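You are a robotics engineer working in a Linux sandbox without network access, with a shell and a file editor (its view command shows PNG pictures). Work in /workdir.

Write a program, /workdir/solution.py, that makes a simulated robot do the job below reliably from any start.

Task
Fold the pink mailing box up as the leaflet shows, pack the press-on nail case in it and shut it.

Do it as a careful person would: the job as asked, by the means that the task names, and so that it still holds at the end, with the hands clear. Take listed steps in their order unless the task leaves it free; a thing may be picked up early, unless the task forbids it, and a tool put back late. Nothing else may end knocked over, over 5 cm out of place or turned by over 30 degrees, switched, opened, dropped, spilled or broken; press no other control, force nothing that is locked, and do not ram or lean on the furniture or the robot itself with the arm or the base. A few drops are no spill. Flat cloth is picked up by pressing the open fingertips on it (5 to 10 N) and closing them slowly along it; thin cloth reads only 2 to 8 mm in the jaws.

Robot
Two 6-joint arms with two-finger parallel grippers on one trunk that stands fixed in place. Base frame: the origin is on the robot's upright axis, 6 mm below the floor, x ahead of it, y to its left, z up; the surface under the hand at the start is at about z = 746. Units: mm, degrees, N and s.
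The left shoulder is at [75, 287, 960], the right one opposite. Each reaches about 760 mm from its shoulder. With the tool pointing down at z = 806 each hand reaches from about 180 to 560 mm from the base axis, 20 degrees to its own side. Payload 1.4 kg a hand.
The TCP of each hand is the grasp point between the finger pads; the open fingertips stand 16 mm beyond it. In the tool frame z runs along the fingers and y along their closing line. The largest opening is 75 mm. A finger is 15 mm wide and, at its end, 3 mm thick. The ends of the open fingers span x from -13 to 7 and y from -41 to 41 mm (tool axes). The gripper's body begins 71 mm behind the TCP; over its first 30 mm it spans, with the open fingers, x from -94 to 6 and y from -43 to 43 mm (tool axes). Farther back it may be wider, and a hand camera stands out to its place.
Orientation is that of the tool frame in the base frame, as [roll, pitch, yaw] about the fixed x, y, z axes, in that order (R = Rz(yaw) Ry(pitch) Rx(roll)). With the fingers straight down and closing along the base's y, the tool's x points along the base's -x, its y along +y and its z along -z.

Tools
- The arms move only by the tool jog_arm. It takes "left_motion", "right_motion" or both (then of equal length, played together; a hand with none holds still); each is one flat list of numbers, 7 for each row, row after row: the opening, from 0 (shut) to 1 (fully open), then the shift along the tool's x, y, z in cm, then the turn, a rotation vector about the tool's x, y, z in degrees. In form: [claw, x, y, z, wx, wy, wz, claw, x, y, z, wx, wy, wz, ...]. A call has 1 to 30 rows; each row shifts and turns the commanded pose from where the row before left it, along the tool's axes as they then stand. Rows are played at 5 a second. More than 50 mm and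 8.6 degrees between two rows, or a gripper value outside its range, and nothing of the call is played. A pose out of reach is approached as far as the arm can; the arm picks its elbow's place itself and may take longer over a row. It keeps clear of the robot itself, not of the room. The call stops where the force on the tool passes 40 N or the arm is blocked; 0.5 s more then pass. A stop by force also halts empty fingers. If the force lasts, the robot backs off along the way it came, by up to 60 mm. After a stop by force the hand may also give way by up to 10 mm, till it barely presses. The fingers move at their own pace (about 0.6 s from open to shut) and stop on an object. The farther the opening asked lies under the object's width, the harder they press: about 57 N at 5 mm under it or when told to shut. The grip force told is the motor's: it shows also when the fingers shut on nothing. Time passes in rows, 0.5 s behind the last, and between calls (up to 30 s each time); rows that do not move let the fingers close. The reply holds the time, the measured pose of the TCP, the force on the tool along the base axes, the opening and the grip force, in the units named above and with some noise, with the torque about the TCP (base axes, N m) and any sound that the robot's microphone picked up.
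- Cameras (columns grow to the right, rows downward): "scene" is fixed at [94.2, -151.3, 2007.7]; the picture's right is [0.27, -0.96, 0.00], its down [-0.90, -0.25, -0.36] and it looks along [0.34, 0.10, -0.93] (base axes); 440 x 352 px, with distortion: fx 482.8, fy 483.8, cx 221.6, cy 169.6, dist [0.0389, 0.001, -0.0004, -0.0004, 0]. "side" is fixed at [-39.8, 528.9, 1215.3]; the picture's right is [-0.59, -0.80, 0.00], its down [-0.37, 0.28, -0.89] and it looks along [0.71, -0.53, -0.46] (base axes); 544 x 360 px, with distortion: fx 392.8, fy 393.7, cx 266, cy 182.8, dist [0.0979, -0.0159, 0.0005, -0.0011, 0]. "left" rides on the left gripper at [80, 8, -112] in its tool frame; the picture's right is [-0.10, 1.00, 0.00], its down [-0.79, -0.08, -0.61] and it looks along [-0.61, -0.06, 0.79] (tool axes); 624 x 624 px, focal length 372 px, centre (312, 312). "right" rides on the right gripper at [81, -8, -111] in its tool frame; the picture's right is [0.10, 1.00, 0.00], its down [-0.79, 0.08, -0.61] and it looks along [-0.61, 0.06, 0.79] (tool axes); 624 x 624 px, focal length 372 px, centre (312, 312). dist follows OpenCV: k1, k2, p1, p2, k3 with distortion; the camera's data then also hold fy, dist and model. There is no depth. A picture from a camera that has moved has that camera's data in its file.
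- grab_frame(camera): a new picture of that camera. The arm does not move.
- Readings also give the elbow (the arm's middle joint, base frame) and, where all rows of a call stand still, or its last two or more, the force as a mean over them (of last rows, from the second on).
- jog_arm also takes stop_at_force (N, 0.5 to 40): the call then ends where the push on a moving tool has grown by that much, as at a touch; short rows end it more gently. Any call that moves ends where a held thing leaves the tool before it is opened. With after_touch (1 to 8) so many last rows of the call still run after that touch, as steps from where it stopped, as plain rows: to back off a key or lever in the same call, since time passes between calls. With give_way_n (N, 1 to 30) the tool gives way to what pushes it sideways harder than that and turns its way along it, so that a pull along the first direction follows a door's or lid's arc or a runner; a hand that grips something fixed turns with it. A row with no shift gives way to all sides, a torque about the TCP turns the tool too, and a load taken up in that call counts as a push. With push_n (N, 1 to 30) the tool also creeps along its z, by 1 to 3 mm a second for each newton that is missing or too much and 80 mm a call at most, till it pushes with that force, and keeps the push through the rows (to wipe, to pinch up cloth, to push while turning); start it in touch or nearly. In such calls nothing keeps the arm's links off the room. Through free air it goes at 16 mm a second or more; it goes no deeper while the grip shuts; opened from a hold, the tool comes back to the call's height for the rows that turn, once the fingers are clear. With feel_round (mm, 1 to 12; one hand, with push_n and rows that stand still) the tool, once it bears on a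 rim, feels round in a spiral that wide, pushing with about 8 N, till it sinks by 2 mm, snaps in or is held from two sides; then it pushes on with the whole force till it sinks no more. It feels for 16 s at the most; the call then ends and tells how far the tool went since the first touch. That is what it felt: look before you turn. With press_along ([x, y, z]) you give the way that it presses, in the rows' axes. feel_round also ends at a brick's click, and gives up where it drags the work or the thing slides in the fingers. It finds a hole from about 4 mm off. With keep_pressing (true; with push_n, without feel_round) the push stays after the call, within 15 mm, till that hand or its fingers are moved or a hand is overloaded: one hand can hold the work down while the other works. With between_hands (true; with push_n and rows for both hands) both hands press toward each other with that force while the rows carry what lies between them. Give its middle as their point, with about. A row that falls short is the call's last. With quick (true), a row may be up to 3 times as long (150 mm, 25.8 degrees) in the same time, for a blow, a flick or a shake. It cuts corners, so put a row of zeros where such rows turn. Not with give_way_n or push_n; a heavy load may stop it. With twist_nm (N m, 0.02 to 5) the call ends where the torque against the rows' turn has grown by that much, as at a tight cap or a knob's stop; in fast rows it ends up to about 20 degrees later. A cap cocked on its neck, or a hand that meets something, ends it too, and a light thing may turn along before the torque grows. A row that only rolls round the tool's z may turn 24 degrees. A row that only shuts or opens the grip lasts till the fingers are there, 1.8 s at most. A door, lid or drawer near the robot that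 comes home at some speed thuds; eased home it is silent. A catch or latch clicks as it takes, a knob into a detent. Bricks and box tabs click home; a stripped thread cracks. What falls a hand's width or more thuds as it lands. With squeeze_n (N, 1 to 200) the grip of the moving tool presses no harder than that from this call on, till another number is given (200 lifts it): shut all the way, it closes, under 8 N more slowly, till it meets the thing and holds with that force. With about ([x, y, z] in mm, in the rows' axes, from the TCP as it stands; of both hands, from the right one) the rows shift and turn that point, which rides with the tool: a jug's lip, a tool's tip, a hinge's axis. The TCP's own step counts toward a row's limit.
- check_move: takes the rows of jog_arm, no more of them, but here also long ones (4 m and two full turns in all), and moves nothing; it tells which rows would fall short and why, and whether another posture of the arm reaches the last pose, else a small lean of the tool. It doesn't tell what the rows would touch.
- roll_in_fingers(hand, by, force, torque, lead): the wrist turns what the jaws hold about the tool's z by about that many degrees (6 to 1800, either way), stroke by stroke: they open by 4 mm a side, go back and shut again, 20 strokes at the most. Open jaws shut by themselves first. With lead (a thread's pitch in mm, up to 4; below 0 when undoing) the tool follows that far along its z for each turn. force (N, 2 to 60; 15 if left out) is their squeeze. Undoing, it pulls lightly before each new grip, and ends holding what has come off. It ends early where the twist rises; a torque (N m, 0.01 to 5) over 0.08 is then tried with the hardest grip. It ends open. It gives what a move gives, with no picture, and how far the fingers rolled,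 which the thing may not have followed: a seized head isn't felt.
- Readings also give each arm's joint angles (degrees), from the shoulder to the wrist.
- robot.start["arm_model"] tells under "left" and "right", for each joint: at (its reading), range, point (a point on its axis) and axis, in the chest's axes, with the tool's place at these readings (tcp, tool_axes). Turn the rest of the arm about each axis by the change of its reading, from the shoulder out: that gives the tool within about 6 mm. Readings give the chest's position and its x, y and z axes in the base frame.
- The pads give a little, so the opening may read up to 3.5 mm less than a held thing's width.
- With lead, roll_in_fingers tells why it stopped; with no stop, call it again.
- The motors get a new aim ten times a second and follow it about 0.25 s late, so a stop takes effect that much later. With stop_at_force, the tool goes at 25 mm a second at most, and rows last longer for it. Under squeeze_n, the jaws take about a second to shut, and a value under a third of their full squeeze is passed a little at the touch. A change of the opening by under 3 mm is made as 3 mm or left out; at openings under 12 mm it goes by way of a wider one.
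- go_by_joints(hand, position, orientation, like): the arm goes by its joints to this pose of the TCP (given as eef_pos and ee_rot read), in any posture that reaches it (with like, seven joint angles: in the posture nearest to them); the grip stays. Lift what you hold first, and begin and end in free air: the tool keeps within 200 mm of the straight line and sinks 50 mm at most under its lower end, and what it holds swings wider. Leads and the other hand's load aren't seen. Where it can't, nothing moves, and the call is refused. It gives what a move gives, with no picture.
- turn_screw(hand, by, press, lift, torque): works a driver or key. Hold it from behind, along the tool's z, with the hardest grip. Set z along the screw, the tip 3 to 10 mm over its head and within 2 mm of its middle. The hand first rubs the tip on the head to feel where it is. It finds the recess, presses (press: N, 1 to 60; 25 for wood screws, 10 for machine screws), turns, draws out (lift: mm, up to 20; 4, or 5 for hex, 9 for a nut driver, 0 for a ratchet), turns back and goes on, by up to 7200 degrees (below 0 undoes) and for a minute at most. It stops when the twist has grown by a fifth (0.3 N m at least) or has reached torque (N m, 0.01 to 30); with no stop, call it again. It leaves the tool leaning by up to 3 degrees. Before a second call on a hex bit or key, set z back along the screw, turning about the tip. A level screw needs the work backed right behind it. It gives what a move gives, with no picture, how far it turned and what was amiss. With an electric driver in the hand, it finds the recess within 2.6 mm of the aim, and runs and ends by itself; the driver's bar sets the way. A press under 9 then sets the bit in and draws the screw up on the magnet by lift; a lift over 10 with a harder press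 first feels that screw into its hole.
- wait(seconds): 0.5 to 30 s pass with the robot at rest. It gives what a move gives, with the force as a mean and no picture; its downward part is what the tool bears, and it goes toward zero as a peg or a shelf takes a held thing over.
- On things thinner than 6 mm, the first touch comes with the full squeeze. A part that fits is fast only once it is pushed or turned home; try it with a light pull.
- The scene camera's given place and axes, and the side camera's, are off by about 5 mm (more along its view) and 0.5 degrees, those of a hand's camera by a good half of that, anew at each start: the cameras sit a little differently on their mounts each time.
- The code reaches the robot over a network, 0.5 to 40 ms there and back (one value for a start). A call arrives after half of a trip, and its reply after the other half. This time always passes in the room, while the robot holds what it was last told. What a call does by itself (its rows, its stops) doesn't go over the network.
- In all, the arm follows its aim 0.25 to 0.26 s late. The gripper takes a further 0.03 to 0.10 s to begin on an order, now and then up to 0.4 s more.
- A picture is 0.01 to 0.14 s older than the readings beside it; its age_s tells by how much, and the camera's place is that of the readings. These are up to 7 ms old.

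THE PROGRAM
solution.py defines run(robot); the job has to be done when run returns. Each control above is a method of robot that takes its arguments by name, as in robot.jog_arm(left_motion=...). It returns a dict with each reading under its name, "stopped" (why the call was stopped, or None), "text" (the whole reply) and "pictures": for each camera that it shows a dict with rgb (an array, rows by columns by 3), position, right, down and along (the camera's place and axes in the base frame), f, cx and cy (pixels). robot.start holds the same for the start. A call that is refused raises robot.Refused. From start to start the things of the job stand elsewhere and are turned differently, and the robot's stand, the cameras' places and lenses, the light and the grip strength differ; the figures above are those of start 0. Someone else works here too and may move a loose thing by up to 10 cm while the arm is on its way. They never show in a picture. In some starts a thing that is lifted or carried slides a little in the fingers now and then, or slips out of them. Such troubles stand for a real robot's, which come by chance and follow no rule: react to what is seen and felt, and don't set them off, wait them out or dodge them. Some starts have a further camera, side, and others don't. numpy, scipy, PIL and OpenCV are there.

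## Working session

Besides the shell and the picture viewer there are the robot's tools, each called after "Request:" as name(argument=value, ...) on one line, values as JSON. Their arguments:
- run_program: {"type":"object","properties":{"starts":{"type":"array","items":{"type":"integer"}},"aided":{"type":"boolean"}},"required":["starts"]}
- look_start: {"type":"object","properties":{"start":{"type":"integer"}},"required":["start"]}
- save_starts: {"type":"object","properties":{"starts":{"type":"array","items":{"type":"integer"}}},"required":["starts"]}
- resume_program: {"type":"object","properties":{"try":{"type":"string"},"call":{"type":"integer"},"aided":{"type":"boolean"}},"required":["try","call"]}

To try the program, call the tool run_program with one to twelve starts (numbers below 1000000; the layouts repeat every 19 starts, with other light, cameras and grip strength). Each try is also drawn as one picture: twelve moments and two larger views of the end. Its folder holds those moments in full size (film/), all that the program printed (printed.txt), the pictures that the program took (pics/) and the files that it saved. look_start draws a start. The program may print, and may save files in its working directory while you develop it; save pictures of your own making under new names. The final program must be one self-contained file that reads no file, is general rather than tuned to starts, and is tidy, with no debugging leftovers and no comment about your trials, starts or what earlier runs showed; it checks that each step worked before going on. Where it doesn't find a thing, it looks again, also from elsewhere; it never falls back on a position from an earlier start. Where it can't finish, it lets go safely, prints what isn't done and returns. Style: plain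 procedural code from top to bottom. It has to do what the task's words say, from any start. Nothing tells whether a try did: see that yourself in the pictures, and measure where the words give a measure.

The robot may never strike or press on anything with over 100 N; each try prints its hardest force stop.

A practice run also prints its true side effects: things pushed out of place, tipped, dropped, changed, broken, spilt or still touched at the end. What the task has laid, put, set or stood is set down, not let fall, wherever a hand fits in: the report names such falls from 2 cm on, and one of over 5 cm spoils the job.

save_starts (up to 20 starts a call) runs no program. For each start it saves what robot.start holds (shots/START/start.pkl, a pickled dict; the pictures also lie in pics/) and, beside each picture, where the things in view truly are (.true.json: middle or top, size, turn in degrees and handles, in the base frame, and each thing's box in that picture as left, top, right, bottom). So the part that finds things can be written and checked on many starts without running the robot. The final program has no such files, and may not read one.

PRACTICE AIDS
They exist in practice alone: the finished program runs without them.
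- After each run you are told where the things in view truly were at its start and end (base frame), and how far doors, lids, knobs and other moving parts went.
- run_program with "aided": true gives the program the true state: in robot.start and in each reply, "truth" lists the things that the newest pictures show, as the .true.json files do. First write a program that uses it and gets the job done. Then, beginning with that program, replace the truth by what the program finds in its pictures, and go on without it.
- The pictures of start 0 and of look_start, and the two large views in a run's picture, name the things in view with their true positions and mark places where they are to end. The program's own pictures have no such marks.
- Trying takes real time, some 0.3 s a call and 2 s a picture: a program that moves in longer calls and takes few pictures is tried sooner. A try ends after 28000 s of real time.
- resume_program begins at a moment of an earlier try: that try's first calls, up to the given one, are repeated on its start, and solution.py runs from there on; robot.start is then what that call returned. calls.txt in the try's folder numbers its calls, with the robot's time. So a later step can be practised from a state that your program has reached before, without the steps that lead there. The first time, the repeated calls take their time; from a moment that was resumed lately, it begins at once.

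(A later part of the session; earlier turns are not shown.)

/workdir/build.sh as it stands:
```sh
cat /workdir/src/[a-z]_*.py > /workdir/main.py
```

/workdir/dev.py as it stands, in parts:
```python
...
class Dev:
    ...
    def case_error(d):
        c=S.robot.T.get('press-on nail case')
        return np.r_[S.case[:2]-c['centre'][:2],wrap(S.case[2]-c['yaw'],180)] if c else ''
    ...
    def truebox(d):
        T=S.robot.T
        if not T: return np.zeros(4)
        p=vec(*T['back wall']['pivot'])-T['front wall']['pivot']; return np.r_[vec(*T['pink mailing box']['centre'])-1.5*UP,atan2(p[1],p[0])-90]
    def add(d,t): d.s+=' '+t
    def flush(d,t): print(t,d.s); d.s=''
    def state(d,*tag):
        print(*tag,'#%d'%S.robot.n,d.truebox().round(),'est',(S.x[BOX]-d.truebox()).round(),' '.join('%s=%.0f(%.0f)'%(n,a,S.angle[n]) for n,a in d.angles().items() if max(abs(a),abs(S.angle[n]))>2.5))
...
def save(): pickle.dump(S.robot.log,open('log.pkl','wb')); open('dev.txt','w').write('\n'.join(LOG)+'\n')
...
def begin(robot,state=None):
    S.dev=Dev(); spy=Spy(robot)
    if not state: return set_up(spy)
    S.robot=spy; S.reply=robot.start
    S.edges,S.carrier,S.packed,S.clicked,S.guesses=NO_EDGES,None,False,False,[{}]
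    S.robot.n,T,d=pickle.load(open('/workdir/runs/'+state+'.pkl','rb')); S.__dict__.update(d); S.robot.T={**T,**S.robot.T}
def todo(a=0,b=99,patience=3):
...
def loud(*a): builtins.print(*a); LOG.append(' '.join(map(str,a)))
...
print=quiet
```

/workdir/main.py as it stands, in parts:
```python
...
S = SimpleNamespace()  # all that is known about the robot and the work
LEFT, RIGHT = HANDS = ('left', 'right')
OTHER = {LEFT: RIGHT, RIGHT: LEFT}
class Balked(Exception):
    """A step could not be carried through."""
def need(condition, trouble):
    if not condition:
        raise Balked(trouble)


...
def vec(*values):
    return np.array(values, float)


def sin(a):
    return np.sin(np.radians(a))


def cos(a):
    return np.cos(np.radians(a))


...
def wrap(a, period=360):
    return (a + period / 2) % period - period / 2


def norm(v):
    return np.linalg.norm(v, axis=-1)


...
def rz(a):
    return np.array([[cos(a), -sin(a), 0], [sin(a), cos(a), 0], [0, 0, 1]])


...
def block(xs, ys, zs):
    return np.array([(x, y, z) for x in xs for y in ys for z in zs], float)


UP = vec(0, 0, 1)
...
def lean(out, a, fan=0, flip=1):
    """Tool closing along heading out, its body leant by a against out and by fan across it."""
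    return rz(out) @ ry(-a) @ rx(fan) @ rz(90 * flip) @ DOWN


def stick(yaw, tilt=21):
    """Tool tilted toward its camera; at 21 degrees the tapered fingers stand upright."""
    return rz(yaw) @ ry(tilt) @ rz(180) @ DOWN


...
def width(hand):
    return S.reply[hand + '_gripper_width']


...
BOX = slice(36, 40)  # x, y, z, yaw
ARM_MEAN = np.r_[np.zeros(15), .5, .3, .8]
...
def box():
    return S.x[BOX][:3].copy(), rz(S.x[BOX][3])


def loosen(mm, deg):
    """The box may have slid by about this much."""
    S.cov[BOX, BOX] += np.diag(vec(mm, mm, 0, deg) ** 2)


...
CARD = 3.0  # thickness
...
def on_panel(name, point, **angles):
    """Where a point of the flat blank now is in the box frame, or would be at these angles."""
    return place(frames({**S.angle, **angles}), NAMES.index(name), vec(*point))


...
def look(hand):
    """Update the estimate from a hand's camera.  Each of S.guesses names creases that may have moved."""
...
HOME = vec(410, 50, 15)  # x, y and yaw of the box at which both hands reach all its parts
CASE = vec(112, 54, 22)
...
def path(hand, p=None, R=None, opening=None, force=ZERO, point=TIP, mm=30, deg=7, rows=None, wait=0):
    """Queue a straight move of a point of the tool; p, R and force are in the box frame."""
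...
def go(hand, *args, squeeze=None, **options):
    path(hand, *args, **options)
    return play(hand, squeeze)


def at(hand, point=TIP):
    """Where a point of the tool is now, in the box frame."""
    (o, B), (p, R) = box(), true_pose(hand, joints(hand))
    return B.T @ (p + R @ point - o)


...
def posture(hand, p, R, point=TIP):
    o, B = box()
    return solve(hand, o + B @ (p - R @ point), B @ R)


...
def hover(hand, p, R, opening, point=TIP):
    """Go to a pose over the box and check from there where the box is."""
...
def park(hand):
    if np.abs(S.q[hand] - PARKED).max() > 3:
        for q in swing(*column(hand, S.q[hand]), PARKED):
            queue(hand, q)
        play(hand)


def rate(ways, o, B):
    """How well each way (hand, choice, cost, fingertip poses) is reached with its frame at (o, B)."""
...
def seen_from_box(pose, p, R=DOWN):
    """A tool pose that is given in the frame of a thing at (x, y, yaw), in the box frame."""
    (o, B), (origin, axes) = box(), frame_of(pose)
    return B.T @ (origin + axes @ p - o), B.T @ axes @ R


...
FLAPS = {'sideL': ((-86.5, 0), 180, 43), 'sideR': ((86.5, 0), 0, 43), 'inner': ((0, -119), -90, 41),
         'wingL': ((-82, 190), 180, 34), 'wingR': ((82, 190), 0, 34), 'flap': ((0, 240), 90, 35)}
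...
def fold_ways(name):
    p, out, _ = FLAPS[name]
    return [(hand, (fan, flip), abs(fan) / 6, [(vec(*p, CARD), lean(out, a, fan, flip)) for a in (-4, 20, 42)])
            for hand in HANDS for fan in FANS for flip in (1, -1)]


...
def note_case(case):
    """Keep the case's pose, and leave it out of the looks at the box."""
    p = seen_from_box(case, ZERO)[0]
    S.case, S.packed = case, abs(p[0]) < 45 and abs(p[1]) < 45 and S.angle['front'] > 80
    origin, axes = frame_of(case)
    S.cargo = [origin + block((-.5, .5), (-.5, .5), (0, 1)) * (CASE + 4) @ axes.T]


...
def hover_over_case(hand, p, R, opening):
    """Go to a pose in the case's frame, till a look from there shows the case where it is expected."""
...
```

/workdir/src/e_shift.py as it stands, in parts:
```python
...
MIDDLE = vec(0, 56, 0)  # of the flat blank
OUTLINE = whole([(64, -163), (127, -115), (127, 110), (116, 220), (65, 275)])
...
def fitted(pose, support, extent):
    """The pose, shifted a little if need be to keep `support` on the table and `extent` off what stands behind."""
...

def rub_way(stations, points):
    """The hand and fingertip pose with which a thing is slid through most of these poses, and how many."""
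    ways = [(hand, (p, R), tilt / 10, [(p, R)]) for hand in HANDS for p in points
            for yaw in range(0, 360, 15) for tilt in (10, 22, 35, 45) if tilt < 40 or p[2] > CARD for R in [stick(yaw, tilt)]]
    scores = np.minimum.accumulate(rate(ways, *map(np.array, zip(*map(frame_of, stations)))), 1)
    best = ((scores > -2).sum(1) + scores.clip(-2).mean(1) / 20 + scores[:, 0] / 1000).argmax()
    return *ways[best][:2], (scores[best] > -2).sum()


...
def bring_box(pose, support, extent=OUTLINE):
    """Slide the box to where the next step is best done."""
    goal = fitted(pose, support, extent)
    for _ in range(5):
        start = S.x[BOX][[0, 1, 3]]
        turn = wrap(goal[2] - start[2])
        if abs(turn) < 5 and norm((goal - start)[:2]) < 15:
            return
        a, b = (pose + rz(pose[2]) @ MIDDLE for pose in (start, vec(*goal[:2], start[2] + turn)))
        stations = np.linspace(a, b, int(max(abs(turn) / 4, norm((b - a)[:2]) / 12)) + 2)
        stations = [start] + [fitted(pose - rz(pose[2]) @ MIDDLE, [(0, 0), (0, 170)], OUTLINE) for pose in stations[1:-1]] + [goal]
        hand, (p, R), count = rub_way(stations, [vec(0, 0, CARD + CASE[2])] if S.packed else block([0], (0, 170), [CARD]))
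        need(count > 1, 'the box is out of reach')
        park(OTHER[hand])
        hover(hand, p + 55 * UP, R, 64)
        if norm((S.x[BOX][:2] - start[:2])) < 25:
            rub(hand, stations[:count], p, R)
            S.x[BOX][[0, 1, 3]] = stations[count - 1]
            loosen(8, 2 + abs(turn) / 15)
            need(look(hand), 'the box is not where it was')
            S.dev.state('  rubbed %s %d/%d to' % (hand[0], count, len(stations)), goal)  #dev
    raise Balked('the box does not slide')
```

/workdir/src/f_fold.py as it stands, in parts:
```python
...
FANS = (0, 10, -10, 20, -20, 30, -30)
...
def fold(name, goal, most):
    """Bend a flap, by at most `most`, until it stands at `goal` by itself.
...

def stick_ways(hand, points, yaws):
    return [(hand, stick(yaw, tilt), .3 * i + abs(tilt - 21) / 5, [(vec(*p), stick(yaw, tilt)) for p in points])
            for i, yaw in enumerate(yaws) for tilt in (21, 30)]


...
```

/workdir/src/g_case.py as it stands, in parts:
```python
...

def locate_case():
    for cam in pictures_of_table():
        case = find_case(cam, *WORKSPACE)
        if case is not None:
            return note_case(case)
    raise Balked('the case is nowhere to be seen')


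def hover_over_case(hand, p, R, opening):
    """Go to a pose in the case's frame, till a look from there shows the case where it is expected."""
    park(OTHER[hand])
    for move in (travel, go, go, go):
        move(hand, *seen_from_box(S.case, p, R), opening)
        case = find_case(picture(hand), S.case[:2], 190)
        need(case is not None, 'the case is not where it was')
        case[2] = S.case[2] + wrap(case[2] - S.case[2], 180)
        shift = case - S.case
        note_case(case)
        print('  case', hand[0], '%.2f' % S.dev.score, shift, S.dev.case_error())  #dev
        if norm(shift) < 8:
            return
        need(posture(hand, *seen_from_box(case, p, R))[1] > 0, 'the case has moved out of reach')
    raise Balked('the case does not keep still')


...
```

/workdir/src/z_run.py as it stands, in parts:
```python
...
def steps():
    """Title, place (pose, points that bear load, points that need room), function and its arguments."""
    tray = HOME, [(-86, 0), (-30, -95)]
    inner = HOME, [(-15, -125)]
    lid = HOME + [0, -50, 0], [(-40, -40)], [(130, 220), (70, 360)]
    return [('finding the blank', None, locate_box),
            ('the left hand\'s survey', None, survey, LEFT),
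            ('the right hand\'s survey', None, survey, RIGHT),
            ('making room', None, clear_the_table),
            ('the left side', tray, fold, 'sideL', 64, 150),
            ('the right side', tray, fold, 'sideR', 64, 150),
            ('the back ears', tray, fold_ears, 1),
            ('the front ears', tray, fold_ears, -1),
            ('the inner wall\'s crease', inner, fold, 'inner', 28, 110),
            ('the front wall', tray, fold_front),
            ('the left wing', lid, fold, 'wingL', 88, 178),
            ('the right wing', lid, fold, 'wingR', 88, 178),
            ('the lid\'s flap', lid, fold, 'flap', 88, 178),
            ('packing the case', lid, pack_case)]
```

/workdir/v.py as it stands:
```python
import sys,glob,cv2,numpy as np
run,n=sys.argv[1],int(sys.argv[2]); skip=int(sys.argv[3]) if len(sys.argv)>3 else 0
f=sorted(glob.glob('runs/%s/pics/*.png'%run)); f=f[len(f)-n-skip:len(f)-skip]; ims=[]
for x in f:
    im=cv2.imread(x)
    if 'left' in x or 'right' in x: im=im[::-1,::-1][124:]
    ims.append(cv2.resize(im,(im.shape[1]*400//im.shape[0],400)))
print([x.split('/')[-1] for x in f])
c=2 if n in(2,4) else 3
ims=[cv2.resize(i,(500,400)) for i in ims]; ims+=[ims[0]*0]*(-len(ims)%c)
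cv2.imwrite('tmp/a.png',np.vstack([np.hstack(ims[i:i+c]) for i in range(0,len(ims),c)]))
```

View /workdir/runs/054_start0/film.png

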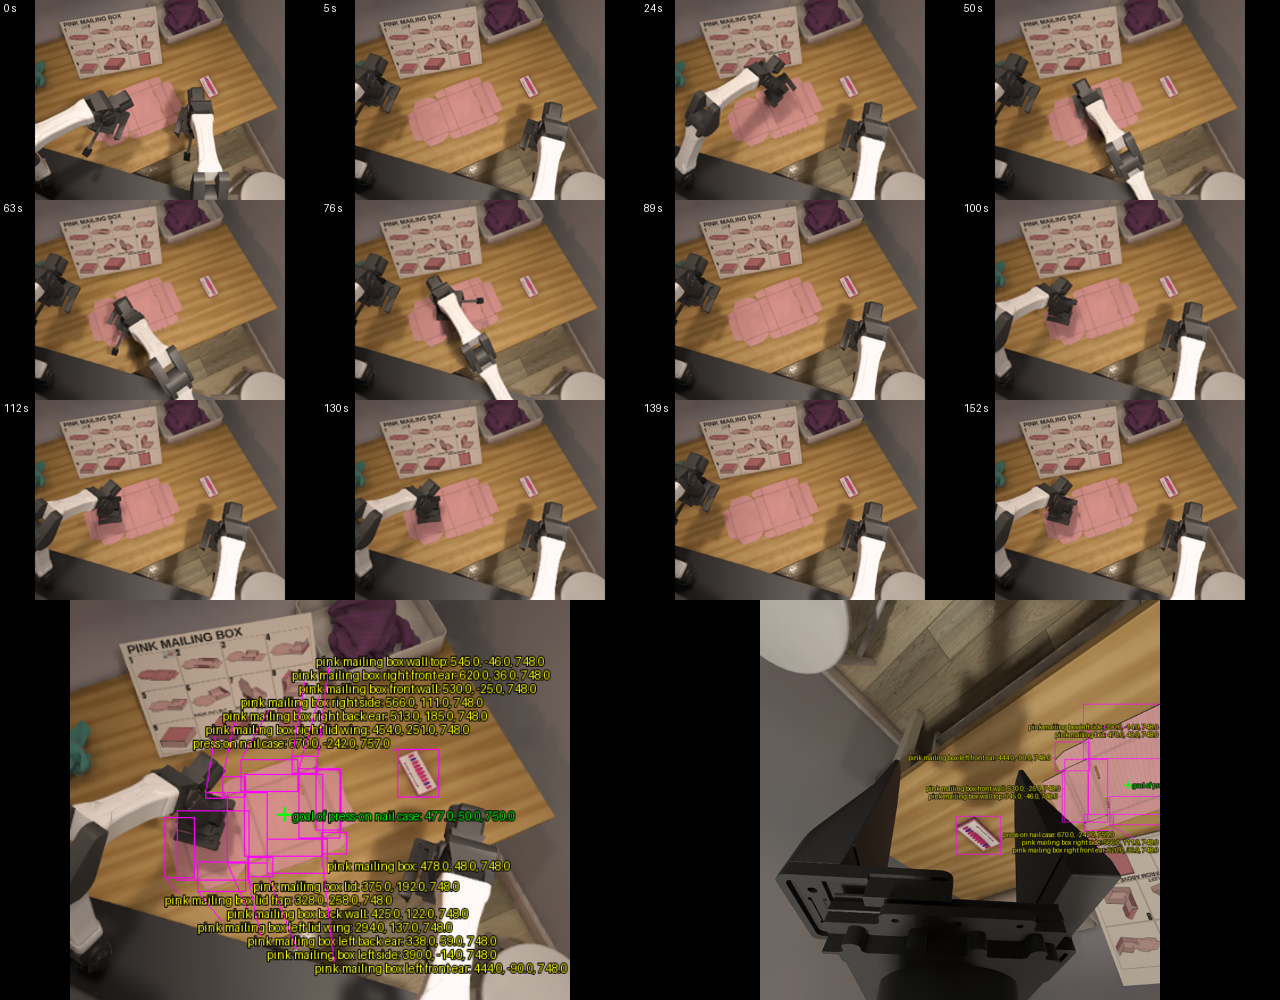

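```bash
cd /workdir && sed -n 30,42p runs/054_start0/calls.txt | cut -c1-220; cat lg5.py; grep -n "def drag" -A25 steps.py lib.py ex.py 2>/dev/null | head -70
```

```text
30 76.5 s jog_arm
31 79.4 s jog_arm
32 79.4 s grab_frame
33 86.2 s jog_arm
34 88.5 s jog_arm
35 88.5 s grab_frame
36 94.3 s jog_arm
37 94.3 s grab_frame
38 99.6 s jog_arm
39 99.7 s grab_frame
40 103.2 s jog_arm
41 103.3 s grab_frame
42 107.2 s jog_arm
import pickle,sys,numpy as np
from dev import *
run,mk,h,a,b=sys.argv[1],sys.argv[2],sys.argv[3],int(sys.argv[4]),int(sys.argv[5])
names=sys.argv[6:] or ['front','top','inner']
S.__dict__.update(pickle.load(open('runs/%s/%s.pkl'%(run,mk),'rb'))[2])
Lg=pickle.load(open('runs/%s/log.pkl'%run,'rb')); T={}
for r in Lg:
    T.update({t['name'].replace('pink mailing box ',''):t for t in r.get('truth',[])})
    if not a<=r['n']<=b: continue
    S.reply=r; B=box()[1]
    print(r['n'],at(h).round(),'w',width(h),'gf',r[h+'_gripper_force'],'F',(B.T@r[h+'_wrist_force']).round(),' '.join('%.0f'%T[TRUE[n]]['now'] for n in names if TRUE[n] in T),r['stopped'] or '')
steps.py:41:def drag(name,x,y,yaw):
steps.py-42-    p,out,wd=CREASE[name]; u=V(cos(out),sin(out),0)
steps.py-43-    for i in range(4):
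steps.py-44-        a=S.A[name]; P=V(*p,1.5)+20*(u*cos(a)+UP*sin(a)); Z=u*cos(a)+UP*sin(a)
steps.py-45-        o,B=S.B[L]; turn=(yaw-heading(B)+180)%360-180; shift=V(x-o[0],y-o[1],0)
steps.py-46-        if abs(turn)<4 and np.linalg.norm(shift)<14: return True
steps.py-47-        T=np.linspace(0,1,int(max(abs(turn)/4,np.linalg.norm(shift)/12))+2)
steps.py-48-        ways=[((h,lean(out,a-90,fan,flip)),abs(fan)/6,[(P,lean(out,a-90,fan,flip))]) for h in H for fan in (0,10,-10,20,-20,30,-30) for flip in (1,-1)]
steps.py-49-        sc=np.minimum.accumulate(rate(ways,o+T[:,None]*shift,np.array([Rz(turn*t)@B for t in T])),1)
steps.py-50-        k=((sc>2).sum(1)+sc[:,-1].clip(0)/20).argmax(); h,R=ways[k][0]; T=T[sc[k]>2]; print('  drag',h,k,T[-1])
steps.py-51-        park(other(h)); travel(h,P+60*Z,R,36); look(h,(name,),True); go(h,P,mm=15); go(h,w=0,hold=4,squeeze=25); w=width(h)
steps.py-52-        o,B=S.B[h]
steps.py-53-        for t in T[1:]: S.B[h]=o+t*shift,Rz(turn*t)@B; path(h,P+3*UP,R,n=1)
steps.py-54-        go(h,P,R,hold=2); o,B=S.B[other(h)]; S.B[other(h)]=o+t*shift,Rz(turn*t)@B
steps.py-55-        go(h,w=36,hold=3); go(h,P+60*Z); look(h,(name,),True); st('dragged w %.1f'%w)
steps.py-56-def hold(h,p,yaws,f):
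steps.py-57-    h,R=pick(ways_stick(h,[p],yaws)); p=V(*p)
steps.py-58-    travel(h,p+50*UP,R,75); look(h)
steps.py-59-    path(h,p,mm=12); go(h,p-3*UP,F=(0,0,-f),n=3); go(h,at(h),F=(0,0,-f),n=1); show(h,'hold')
steps.py-60-def ear(name):
steps.py-61-    sx=1 if name[-1]=='R' else -1; sy=-1 if name[0]=='f' else 1; h,R=pick(ways_ear(name))
steps.py-62-    def P(a,off=8):
steps.py-63-        Q,t=trk.frames({**S.A,name:a})[name]; return (Q@V(sx*108,sy*99,-off)+t)*[1,1,0]+24*UP
steps.py-64-    travel(h,P(0,28)+45*UP,R,0); look(h); path(h,P(0,28),mm=15); s=''
steps.py-65-    for a in range(0,151,25):
steps.py-66-        n=P(a,7)-P(a); go(h,P(a),F=1.5*n*(a>0),n=3); s+=' %.0f'%angles()[name]
```

```bash
cd /workdir && cat > solution.py <<'E'
import sys; sys.path.insert(0,'/workdir')
from dev import *
def run(robot):
    begin(robot,'054_start0/s3')
    h=LEFT
    for F,tilt,d,turn in ((7,10,(0,50,0),0),(3,10,(0,-50,0),0),(3,35,(0,50,0),0),(4,10,(0,0,0),-25),(4,10,(-50,0,0),0)):
        p=vec(0,170,3); R=stick(90,tilt)
        hover(h,p+55*UP,R,64)
        path(h,p+2*UP,mm=12); go(h,p,force=-F*UP,rows=2,wait=2)
        t0=S.dev.truebox(); loud('F',F,'tilt',tilt,d,turn)
        for t in np.linspace(0,1,6):
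            go(h,p+t*vec(*d),rz(turn*t)@R,force=-F*UP,rows=1,wait=1)
            t1=S.dev.truebox(); mv=rz(-t0[3])@(t1[:3]+rz(t1[3])@p-t0[:3])-p
            loud(' ',at(h)-p,'card',mv[:2],'%.1f'%(t1[3]-t0[3]),'F',box()[1].T@S.reply[h+'_wrist_force'])
        go(h,at(h),rows=2); go(h,at(h)+60*UP)
        S.x[BOX]+=S.dev.truebox()-t0; loosen(3,1)
    save()
E
```

```text
(no output)
```

Request:
resume_program(try="054_start0", call=35, aided=true)

```text
start 0: the program ran to its end; ended at 156 s after 55 calls; force stops 0; side effects: none; picture: runs/055_start0/film.png
truly, at the start (base frame, mm): pink mailing box middle [484.0, 27.0, 748.0], turned 38.0 degrees; press-on nail case middle [670.0, -242.0, 757.0], turned -140.0 degrees; pink mailing box inside top [482.0, 29.0, 749.0], turned 38.0 degrees; pink mailing box left lid wing middle [296.0, 107.0, 748.0], turned to 0.0 degrees (shut 90.0, open 0.0); pink mailing box left front ear middle [456.0, -113.0, 748.0], turned to -0.0 degrees (shut 90.0, open 0.0); pink mailing box left side middle [399.0, -40.0, 748.0], turned to 0.0 degrees (shut 90.0, open 0.0); pink mailing box left back ear middle [343.0, 31.0, 748.0], turned to 0.0 degrees (shut 90.0, open 0.0); pink mailing box lid middle [374.0, 165.0, 748.0], turned to 0.0 degrees (shut 90.0, open 0.0); pink mailing box lid flap middle [324.0, 229.0, 748.0], turned to 0.0 degrees (shut 90.0, open 0.0); pink mailing box back wall middle [427.0, 98.0, 748.0], turned to -0.0 degrees (shut 90.0, open 0.0); pink mailing box front wall middle [540.0, -44.0, 748.0], turned to -0.0 degrees (shut 90.0, open 0.0); pink mailing box wall top middle [555.0, -63.0, 748.0], turned to -0.0 degrees (shut 90.0, open 0.0); pink mailing box inner wall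 middle [570.0, -83.0, 748.0], turned to 0.0 degrees (shut 90.0, open 0.0); pink mailing box right lid wing middle [449.0, 228.0, 748.0], turned to 0.0 degrees (shut 90.0, open 0.0); pink mailing box right back ear middle [512.0, 165.0, 748.0], turned to 0.0 degrees (shut 90.0, open 0.0); pink mailing box right side middle [568.0, 94.0, 748.0], turned to 0.0 degrees (shut 90.0, open 0.0)
truly, at the end (base frame, mm): pink mailing box middle [450.0, 35.0, 748.0], turned 41.0 degrees; press-on nail case middle [670.0, -242.0, 757.0], turned -140.0 degrees; pink mailing box inside top [449.0, 37.0, 750.0], turned 41.0 degrees; pink mailing box lid middle [335.0, 169.0, 748.0], turned to 0.0 degrees (shut 90.0, open 0.0); pink mailing box back wall middle [391.0, 104.0, 748.0], turned to -0.0 degrees (shut 90.0, open 0.0); pink mailing box lid flap middle [282.0, 230.0, 748.0], turned to 0.0 degrees (shut 90.0, open 0.0); pink mailing box left lid wing middle [259.0, 107.0, 748.0], turned to 0.0 degrees (shut 90.0, open 0.0); pink mailing box right lid wing middle [408.0, 235.0, 748.0], turned to 0.0 degrees (shut 90.0, open 0.0); pink mailing box left back ear middle [310.0, 33.0, 748.0], turned to 0.0 degrees (shut 90.0, open 0.0); pink mailing box right back ear middle [473.0, 174.0, 748.0], turned to 0.0 degrees (shut 90.0, open 0.0); pink mailing box left side middle [368.0, -35.0, 748.0], turned to 0.0 degrees (shut 90.0, open 0.0); pink mailing box right side middle [532.0, 106.0, 748.0], turned to 0.0 degrees (shut 90.0, open 0.0); pink mailing box front wall middle [510.0, -34.0, 748.0], turned to 0.0 degrees (shut 90.0, open 0.0); pink mailing box left front ear middle [429.0, -106.0, 748.0], turned to 0.0 degrees (shut 90.0, open 0.0); pink mailing box wall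 top middle [526.0, -52.0, 748.0], turned to 0.0 degrees (shut 90.0, open 0.0); pink mailing box right front ear middle [593.0, 35.0, 748.0], turned to 0.0 degrees (shut 90.0, open 0.0)
truly, parts that move: pink mailing box left lid wing turns from 90 (shut) to 0 (open) degrees: 0 at the start, 0 to 0 on the way, 0 at the end; pink mailing box left front ear turns from 90 (shut) to 0 (open) degrees: -0 at the start, -0 to -0 on the way, 0 at the end; pink mailing box left side turns from 90 (shut) to 0 (open) degrees: 0 at the start, 0 to 0 on the way, 0 at the end; pink mailing box left back ear turns from 90 (shut) to 0 (open) degrees: 0 at the start, 0 to 0 on the way, 0 at the end; pink mailing box lid turns from 90 (shut) to 0 (open) degrees: 0 at the start, 0 to 0 on the way, 0 at the end; pink mailing box lid flap turns from 90 (shut) to 0 (open) degrees: 0 at the start, 0 to 0 on the way, 0 at the end; pink mailing box back wall turns from 90 (shut) to 0 (open) degrees: -0 at the start, -0 to -0 on the way, -0 at the end; pink mailing box front wall turns from 90 (shut) to 0 (open) degrees: -0 at the start, -0 to -0 on the way, 0 at the end
F 7 tilt 10 (0, 50, 0) 0
  [-2.5  4.5 -1.6] card [-0.  0.] 0.0 F [-0.3  0.4  9.4]
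  [-0.2  5.2 -0.5] card [-0.  0.] 0.0 F [ 0.7 -2.9  6.5]
  [ 0.3  8.6 -0.7] card [0.6 1.4] -0.3 F [-0.2 -4.4  3.7]
  [ 1.8 16.4 -0.5] card [1.3 7.2] -0.3 F [ 1.  -3.2  4.2]
  [ 1.6 26.6 -0. ] card [ 0.7 12.8] -0.3 F [ 1.6 -2.3  2.8]
  [ 0.7 37.9 -0.2] card [-0.  18.4] -0.3 F [ 1.1 -2.4  2.1]
F 3 tilt 10 (0, -50, 0) 0
  [-2.3  3.1 -1.1] card [0. 0.] 0.0 F [-1.1  0.9  4.2]
  [-3.5  1.2 -1. ] card [0. 0.] 0.0 F [-1.8  3.2  5. ]
  [-4.4  0.1 -1.7] card [0. 0.] 0.0 F [-0.6  4.3  6. ]
  [-2.9 -7.4 -1.3] card [ 0.7 -5.6] 0.0 F [-1.1  3.   4.2]
  [ -2.6 -19.   -1. ] card [  1.9 -12.8] -0.6 F [-0.6  3.6  3.5]
  [ -2.2 -28.7  -1.3] card [  2.1 -20.6] -0.6 F [-0.5  4.   3.4]
F 3 tilt 35 (0, 50, 0) 0
  [-2.7  3.5  1.6] card [-0.  0.] 0.0 F [-1.2  1.1  6.7]
  [-1.3  5.9  2.3] card [-0.2  1.4] 0.0 F [ 1.7 -1.1  0.9]
  [ 0.3 15.8  2.8] card [0. 7.] -0.3 F [ 0.2 -1.5  1.2]
  [ 0.4 26.1  2.5] card [-0.7 12.6] -0.3 F [ 0.8 -2.5  0. ]
  [ 0.6 35.8  2.6] card [-0.7 18.2] -0.6 F [ 1.1 -1.4  0.3]
  [ 0.1 47.9  2.5] card [-1.7 25.2] -0.6 F [ 0.6 -1.9  1.4]
F 4 tilt 10 (0, 0, 0) -25
  [-2.3  4.5 -1.2] card [0. 0.] 0.0 F [-1.1  0.2  5.5]
  [-3.8  7.8 -1.2] card [0. 0.] 0.0 F [-1.1  0.3  5.4]
  [-3.8  9.4 -0.9] card [0. 0.] 0.0 F [-0.6  1.7  7. ]
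  [-3.8 12.1 -0.8] card [0. 0.] 0.0 F [-1.2  1.3  5.3]
  [-3.3 14.5 -0.6] card [0. 0.] 0.0 F [-1.6  2.6  6.5]
  [-3.1 16.9 -0.4] card [0. 0.] 0.0 F [-0.9  3.1  7.1]
F 4 tilt 10 (-50, 0, 0) 0
  [-1.3  2.  -1. ] card [0. 0.] 0.0 F [-1.   0.8  5.2]
  [-3.6  1.   0.3] card [0. 0.] 0.0 F [ 1.7 -1.1  3.8]
  [-11.5  -0.1   0.8] card [-5.3  0.2] 0.6 F [ 2.  -1.4  2.8]
  [-21.5  -1.1   1. ] card [-13.9  -0.5] 2.1 F [ 2.1 -1.6  2.2]
  [-32.1  -0.7   1. ] card [-21.6   0.8] 2.9 F [ 1.7 -1.3  2.5]
  [-40.6  -1.3   1.4] card [-28.1   2.2] 3.8 F [ 3.2 -0.6  3.1]
```

```bash
cd /workdir && cat pl2.py; cat > t9.py <<'E'
from dev import *
L={0:(484,27,38),1:(491,52,46),2:(470,251,53),3:(477,88,48),4:(437,188,89),5:(499,-32,17),6:(379,116,-142),7:(517,9,48),8:(404,152,61),9:(426,-8,30),10:(484,-33,30),11:(525,154,16),12:(442,228,76),13:(491,120,30),14:(461,160,53),15:(448,145,174),16:(347,76,40),17:(476,105,59),18:(474,229,64)}
S.x = np.r_[ARM_MEAN, ARM_MEAN, HOME[:2], 740, HOME[2]]
if __name__=='__main__':
  for k,(x,y,a) in L.items():
    s=''
    for n in FLAPS:
        w=fold_ways(n); r=rate(w,vec(x,y,740),rz(a)); s+=' %s %s%3.0f'%(n,w[r.argmax()][0][0],r.max())
    loud(k,s)
E
python t9.py
```

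```text
import pickle,itertools
from dev import *
def load(m):
    S.__dict__.update(pickle.load(open('runs/%s.pkl'%m,'rb'))[2])
def Q(h,p,R,w=0,point=TIP,force=ZERO):
    o,B=box(); q,m=solve(h,o+B@(vec(*p)-R@point),B@R); return balls(h,q,w),m,q
0  sideL l 10 sideR l  9 inner r  9 wingL l 13 wingR l 14 flap l 11
1  sideL l 10 sideR l 10 inner r  8 wingL l 13 wingR l 14 flap l 11
2  sideL l 12 sideR l 13 inner l 10 wingL l 11 wingR l 13 flap l 11
3  sideL l 11 sideR l 11 inner r  8 wingL l 11 wingR l 13 flap l 13
4  sideL l 14 sideR l 13 inner l  9 wingL l  8 wingR l  8 flap l-76
5  sideL l -7 sideR l-49 inner r 10 wingL l 10 wingR l 11 flap l 10
6  sideL l 14 sideR l 13 inner l 13 wingL l  8 wingR l  8 flap r 10
7  sideL l  9 sideR l  8 inner r  4 wingL l 13 wingR l 14 flap r  9
8  sideL l 14 sideR l 14 inner l 13 wingL l -2 wingR l  8 flap l-23
9  sideL l 10 sideR l 10 inner r 12 wingL l 12 wingR l 14 flap l 13
10  sideL l  8 sideR l  8 inner r 10 wingL l 13 wingR l 14 flap l  9
11  sideL l -6 sideR l  6 inner l  8 wingL l -2 wingR l 13 flap l 13
12  sideL l 14 sideR l 14 inner l  5 wingL l  8 wingR l  9 flap l-29
13  sideL l 10 sideR l  9 inner r  5 wingL l 13 wingR l 14 flap l 13
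14  sideL l 13 sideR l 13 inner l-18 wingL l  9 wingR l 13 flap l 11
15  sideL l 12 sideR l  4 inner l 13 wingL r  9 wingR r  8 flap r  8
16  sideL l 13 sideR l 14 inner l 13 wingL l-48 wingR l  3 flap l-22
17  sideL l 12 sideR l 12 inner r-40 wingL l 10 wingR l 13 flap l 11
18  sideL l 13 sideR l 13 inner l-16 wingL l 10 wingR l 13 flap l 10
```

```bash
cd /workdir && cat > solution.py <<'E'
import sys; sys.path.insert(0,'/workdir')
from dev import *
def tc():
    c=S.robot.T['press-on nail case']; return vec(*c['centre'][:2],c['yaw'])
def run(robot):
    begin(robot,'054_start0/s3')
    h=RIGHT
    for F,Rw,w,d in ((3,stick(180,42),14,(-60,0,0)),(3,lean(0,35,0,1),0,(-60,0,0)),(6,stick(180,35),14,(0,60,0)),(1.5,stick(180,22),14,(60,0,0))):
        R=rz(-S.case[2])@Rw; p=vec(0,0,22); d=rz(-S.case[2])@d; p=p-d/4
        hover_over_case(h,p+25*UP,R,w); loud('F',F,'margin %.0f'%posture(h,*seen_from_box(S.case,p,R))[1],S.dev.case_error())
        P,Rb=seen_from_box(S.case,p,R)
        path(h,P+2*UP,Rb,mm=12); go(h,P,force=-F*UP,rows=2,wait=2); c0=tc()
        for t in np.linspace(0,1,4):
            go(h,seen_from_box(S.case,p+t*d,R)[0],force=-F*UP,rows=3,wait=1)
            loud(' ',box()[1]@(at(h)-P),'case',tc()-c0,'F',S.reply[h+'_wrist_force'])
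        go(h,at(h),rows=2); go(h,at(h)+40*UP); note_case(S.case+tc()-c0)
    save()
E
```

```text
(no output)
```

Request:
resume_program(try="054_start0", call=35, aided=true)

```text
start 0: the program crashed; ended at 113 s after 19 calls; force stops 0; side effects: none; picture: runs/056_start0/film.png
truly, at the start (base frame, mm): pink mailing box middle [484.0, 27.0, 748.0], turned 38.0 degrees; press-on nail case middle [670.0, -242.0, 757.0], turned -140.0 degrees; pink mailing box inside top [482.0, 29.0, 749.0], turned 38.0 degrees; pink mailing box left lid wing middle [296.0, 107.0, 748.0], turned to 0.0 degrees (shut 90.0, open 0.0); pink mailing box left front ear middle [456.0, -113.0, 748.0], turned to -0.0 degrees (shut 90.0, open 0.0); pink mailing box left side middle [399.0, -40.0, 748.0], turned to 0.0 degrees (shut 90.0, open 0.0); pink mailing box left back ear middle [343.0, 31.0, 748.0], turned to 0.0 degrees (shut 90.0, open 0.0); pink mailing box lid middle [374.0, 165.0, 748.0], turned to 0.0 degrees (shut 90.0, open 0.0); pink mailing box lid flap middle [324.0, 229.0, 748.0], turned to 0.0 degrees (shut 90.0, open 0.0); pink mailing box back wall middle [427.0, 98.0, 748.0], turned to -0.0 degrees (shut 90.0, open 0.0); pink mailing box front wall middle [540.0, -44.0, 748.0], turned to -0.0 degrees (shut 90.0, open 0.0); pink mailing box wall top middle [555.0, -63.0, 748.0], turned to -0.0 degrees (shut 90.0, open 0.0); pink mailing box inner wall middle [570.0, -83.0, 748.0], turned to 0.0 degrees (shut 90.0, open 0.0); pink mailing box right lid wing middle [449.0, 228.0, 748.0], turned to 0.0 degrees (shut 90.0, open 0.0); pink mailing box right back ear middle [512.0, 165.0, 748.0], turned to 0.0 degrees (shut 90.0, open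 0.0); pink mailing box right side middle [568.0, 94.0, 748.0], turned to 0.0 degrees (shut 90.0, open 0.0)
truly, at the end (base frame, mm): pink mailing box middle [484.0, 27.0, 748.0], turned 38.0 degrees; press-on nail case middle [614.0, -246.0, 757.0], turned -140.0 degrees; pink mailing box inside top [482.0, 29.0, 749.0], turned 38.0 degrees; pink mailing box inner wall middle [570.0, -83.0, 748.0], turned to 0.0 degrees (shut 90.0, open 0.0); pink mailing box wall top middle [555.0, -63.0, 748.0], turned to -0.0 degrees (shut 90.0, open 0.0); pink mailing box left front ear middle [456.0, -113.0, 748.0], turned to -0.0 degrees (shut 90.0, open 0.0); pink mailing box front wall middle [540.0, -44.0, 748.0], turned to -0.0 degrees (shut 90.0, open 0.0); pink mailing box lid flap middle [324.0, 229.0, 748.0], turned to 0.0 degrees (shut 90.0, open 0.0); pink mailing box right front ear middle [626.0, 21.0, 748.0], turned to -0.0 degrees (shut 90.0, open 0.0); pink mailing box left side middle [399.0, -40.0, 748.0], turned to 0.0 degrees (shut 90.0, open 0.0); pink mailing box lid middle [374.0, 165.0, 748.0], turned to 0.0 degrees (shut 90.0, open 0.0); pink mailing box right lid wing middle [449.0, 228.0, 748.0], turned to 0.0 degrees (shut 90.0, open 0.0); pink mailing box left lid wing middle [296.0, 107.0, 748.0], turned to 0.0 degrees (shut 90.0, open 0.0); pink mailing box back wall middle [427.0, 98.0, 748.0], turned to -0.0 degrees (shut 90.0, open 0.0); pink mailing box right side middle [568.0, 94.0, 748.0], turned to 0.0 degrees (shut 90.0, open 0.0); pink mailing box right back ear middle [512.0, 165.0, 748.0], turned to 0.0 degrees (shut 90.0, open 0.0)
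truly, parts that move: pink mailing box left lid wing turns from 90 (shut) to 0 (open) degrees: 0 at the start, 0 to 0 on the way, 0 at the end; pink mailing box left front ear turns from 90 (shut) to 0 (open) degrees: -0 at the start, -0 to -0 on the way, -0 at the end; pink mailing box left side turns from 90 (shut) to 0 (open) degrees: 0 at the start, 0 to 0 on the way, 0 at the end; pink mailing box left back ear turns from 90 (shut) to 0 (open) degrees: 0 at the start, 0 to 0 on the way, 0 at the end; pink mailing box lid turns from 90 (shut) to 0 (open) degrees: 0 at the start, 0 to 0 on the way, 0 at the end; pink mailing box lid flap turns from 90 (shut) to 0 (open) degrees: 0 at the start, 0 to 0 on the way, 0 at the end; pink mailing box back wall turns from 90 (shut) to 0 (open) degrees: -0 at the start, -0 to -0 on the way, -0 at the end; pink mailing box front wall turns from 90 (shut) to 0 (open) degrees: -0 at the start, -0 to -0 on the way, -0 at the end
F 3 margin 28 [-10.2   7.9   3. ]
  [-2.2 -0.5 -0.8] case [0. 0. 0.] F [-1.1, -0.3, 4.8]
  [-18.6  -0.4  -0.1] case [-15.  -2.   0.] F [3.4, 1.6, 2.3]
  [-38.9  -0.6   0.4] case [-36.  -3.   0.] F [2.0, -0.4, 1.6]
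  [-58.9  -2.4   0.8] case [-56.  -4.   0.] F [2.1, 1.1, 3.1]
Traceback (most recent call last):
  File "solution.py", line 10, in run
    hover_over_case(h,p+25*UP,R,w); loud('F',F,'margin %.0f'%posture(h,*seen_from_box(S.case,p,R))[1],S.dev.case_error())
    ~~~~~~~~~~~~~~~^^^^^^^^^^^^^^^
  File "/workdir/main.py", line 1192, in hover_over_case
    raise Balked('the case does not keep still')
main.Balked: the case does not keep still
```

```bash
cd /workdir && ls runs/056_start0 runs/056_start0/pics; python v.py 056_start0 6
```

```text
runs/056_start0:
calls.txt
film
film.png
pics
printed.txt
solution.py

runs/056_start0/pics:
048_scene.json
048_scene.png
051_right.json
051_right.png
053_right.json
053_right.png
064_right.json
064_right.png
066_right.json
066_right.png
068_right.json
068_right.png
070_right.json
070_right.png
['051_right.png', '053_right.png', '064_right.png', '066_right.png', '068_right.png', '070_right.png']
```

View /workdir/tmp/a.png

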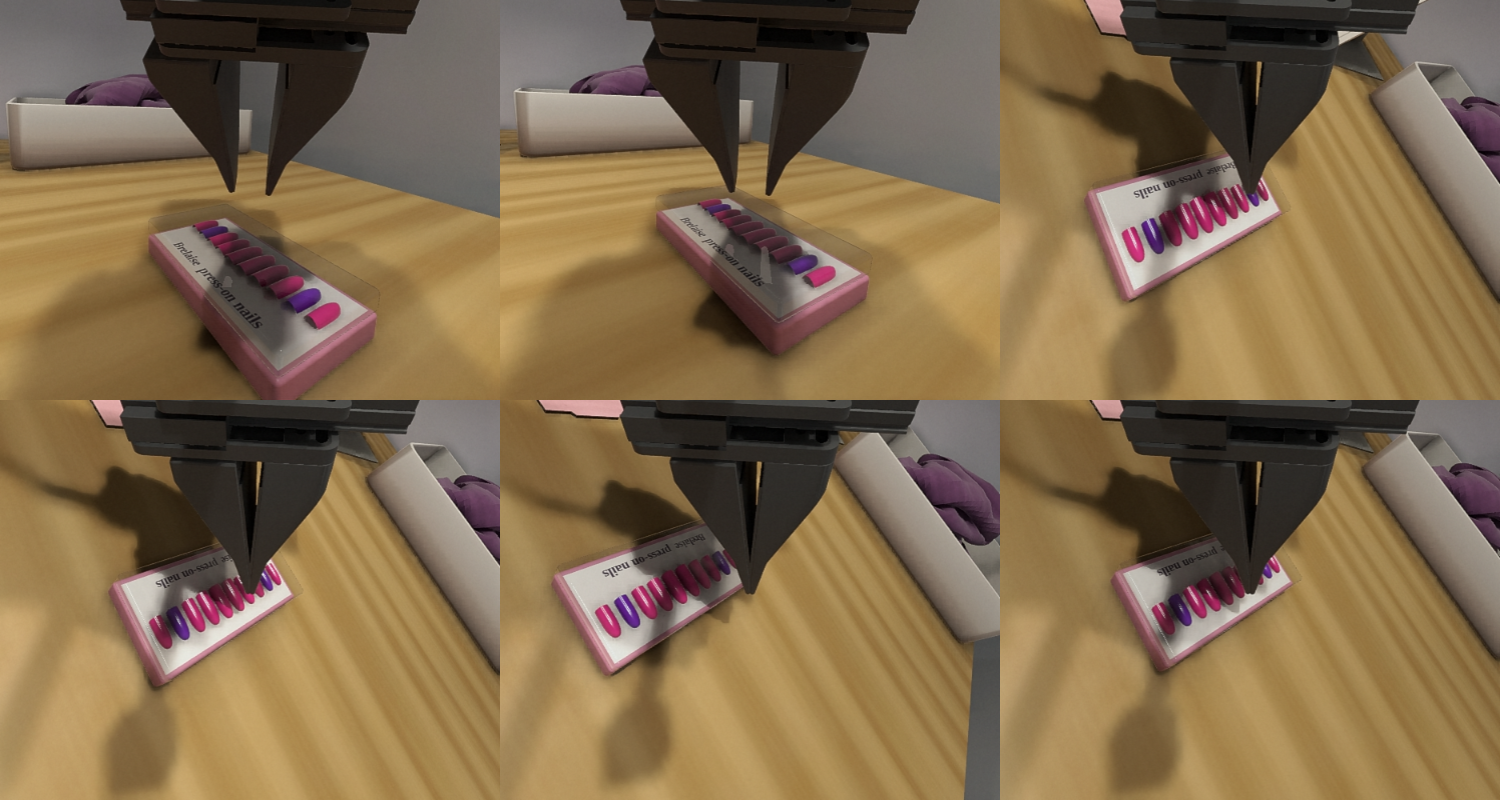

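```bash
cd /workdir && python - <<'E'
import re
s=open('src/e_shift.py').read()
i=s.index('def rub_way')
s=s[:i].rstrip()+'\n'
open('src/e_shift.py','w').write(s)

s=open('src/f_fold.py').read()
new='''def longest_way(ways, stations):
    """The hand and choice that follow a thing through most of these poses, and through how many."""
    scores = np.minimum.accumulate(rate(ways, *map(np.array, zip(*map(frame_of, stations)))), 1)
    best = ((scores > -2).sum(1) + scores.clip(-2).mean(1) / 20 + scores[:, 0] / 1000).argmax()
    return *ways[best][:2], (scores[best] > -2).sum()


def handle_ways():
    """Pinches on the raised flaps, by which the box can be drawn along."""
    ways = []
    for name, ((x, y), out, _) in FLAPS.items():
        if S.angle[name] > 35 and name != 'inner':
            p = on_panel(name, (x + 17 * cos(out), y + 17 * sin(out), CARD / 2))
            for a in (S.angle[name] - 88, max(0, S.angle[name] - 88)):
                cost = (a + 88 - S.angle[name]) / 5 + 5 * (y > 0)
                ways += [(hand, (p, R), cost + abs(fan) / 6, [(p, R)]) for hand in HANDS for fan in FANS
                         for flip in (1, -1) for R in [lean(out, a, fan, flip)]]
    return ways


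def raise_handle():
    """Fold up the flap that is best reached where the blank lies; a side, if it can be."""
    name = max(('sideL', 'sideR', 'flap', 'wingL', 'wingR'),
               key=lambda name: rate(fold_ways(name), *box()).max() - {'s': 0, 'f': 9, 'w': 15}[name[0]])
    return fold(name, 40, 150)


def bring_box(pose, support, extent=OUTLINE):
    """Slide the box to where the next step is best done."""
    goal = fitted(pose, support, extent)
    for _ in range(6):
        start = S.x[BOX][[0, 1, 3]]
        turn = wrap(goal[2] - start[2])
        if abs(turn) < 5 and norm((goal - start)[:2]) < 15:
            return
        a, b = (pose + rz(pose[2]) @ MIDDLE for pose in (start, vec(*goal[:2], start[2] + turn)))
        middles = np.linspace(a, b, int(max(abs(turn) / 4, norm((b - a)[:2]) / 12)) + 2)[1:-1]
        stations = [start, *(fitted(m - rz(m[2]) @ MIDDLE, [(0, 0), (0, 170)], OUTLINE) for m in middles), goal]
        ways = handle_ways()
        need(ways, 'no flap stands up')
        hand, (p, R), count = longest_way(ways, stations)
        need(count > 1, 'the box is out of reach')
        park(OTHER[hand])
        hover(hand, p + 55 * UP, R, 50)
        if norm(S.x[BOX][:2] - start[:2]) > 25:
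            continue
        path(hand, p, mm=14)
        go(hand, opening=0, wait=4, squeeze=25)
        S.dev.add('w%.1f' % width(hand))  #dev
        for station in stations[1:count]:
            S.x[BOX][[0, 1, 3]] = station
            path(hand, p, R, rows=1)
        go(hand, p, R, wait=2)
        go(hand, opening=50, wait=2)
        go(hand, p + 55 * UP)
        loosen(5, 2 + abs(turn) / 30)
        need(look(hand), 'the box is not where it was')
        S.dev.flush('  drew %s %d/%d %s' % (hand[0], count, len(stations), p)); S.dev.state('   to', goal)  #dev
    raise Balked('the box does not slide')


def stick_ways('''
s=s.replace('def stick_ways(',new,1)
open('src/f_fold.py','w').write(s)

s=open('src/g_case.py').read()
s=s.replace("if norm(shift) < 8:","if norm(shift) < 15:")
a=s.index("    hand, (p, R), count = rub_way(")
b=s.index("    locate_case()\n    return True")
s=s[:a]+'''    ways = [(hand, (p, R), tilt / 10, [(p, R)]) for hand in HANDS for p in block((-28, 0, 28), [0], CASE[2:])
            for yaw in range(0, 360, 15) for tilt in (22, 35, 45) for R in [stick(yaw, tilt)]]
    hand, (p, R), count = longest_way(ways, stations())
    print('  shift case', S.case, spot, hand, count, p)  #dev
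    need(count > 1, 'the case is out of reach')
    hover_over_case(hand, p + 40 * UP, R, 14)
    poses = [seen_from_box(station, p, R) for station in stations()[:count]]
    path(hand, poses[0][0] + 2 * UP, poses[0][1], mm=12)
    for pose in 2 * poses[:1] + poses + 2 * poses[-1:]:
        path(hand, *pose, force=-4 * UP, rows=1)
    path(hand, rows=2, wait=1)
    go(hand, poses[-1][0] + 50 * UP)
'''+s[b:]
open('src/g_case.py','w').write(s)

s=open('src/z_run.py').read()
s=s.replace("""            ('the left side', tray""","""            ('the first side', None, raise_handle),
            ('the left side', tray""")
open('src/z_run.py','w').write(s)
E
sh build.sh; cat > solution.py <<'E'
import sys; sys.path.insert(0,'/workdir')
from dev import *
def run(robot):
    begin(robot); todo()
E
```

```text
(no output)
```

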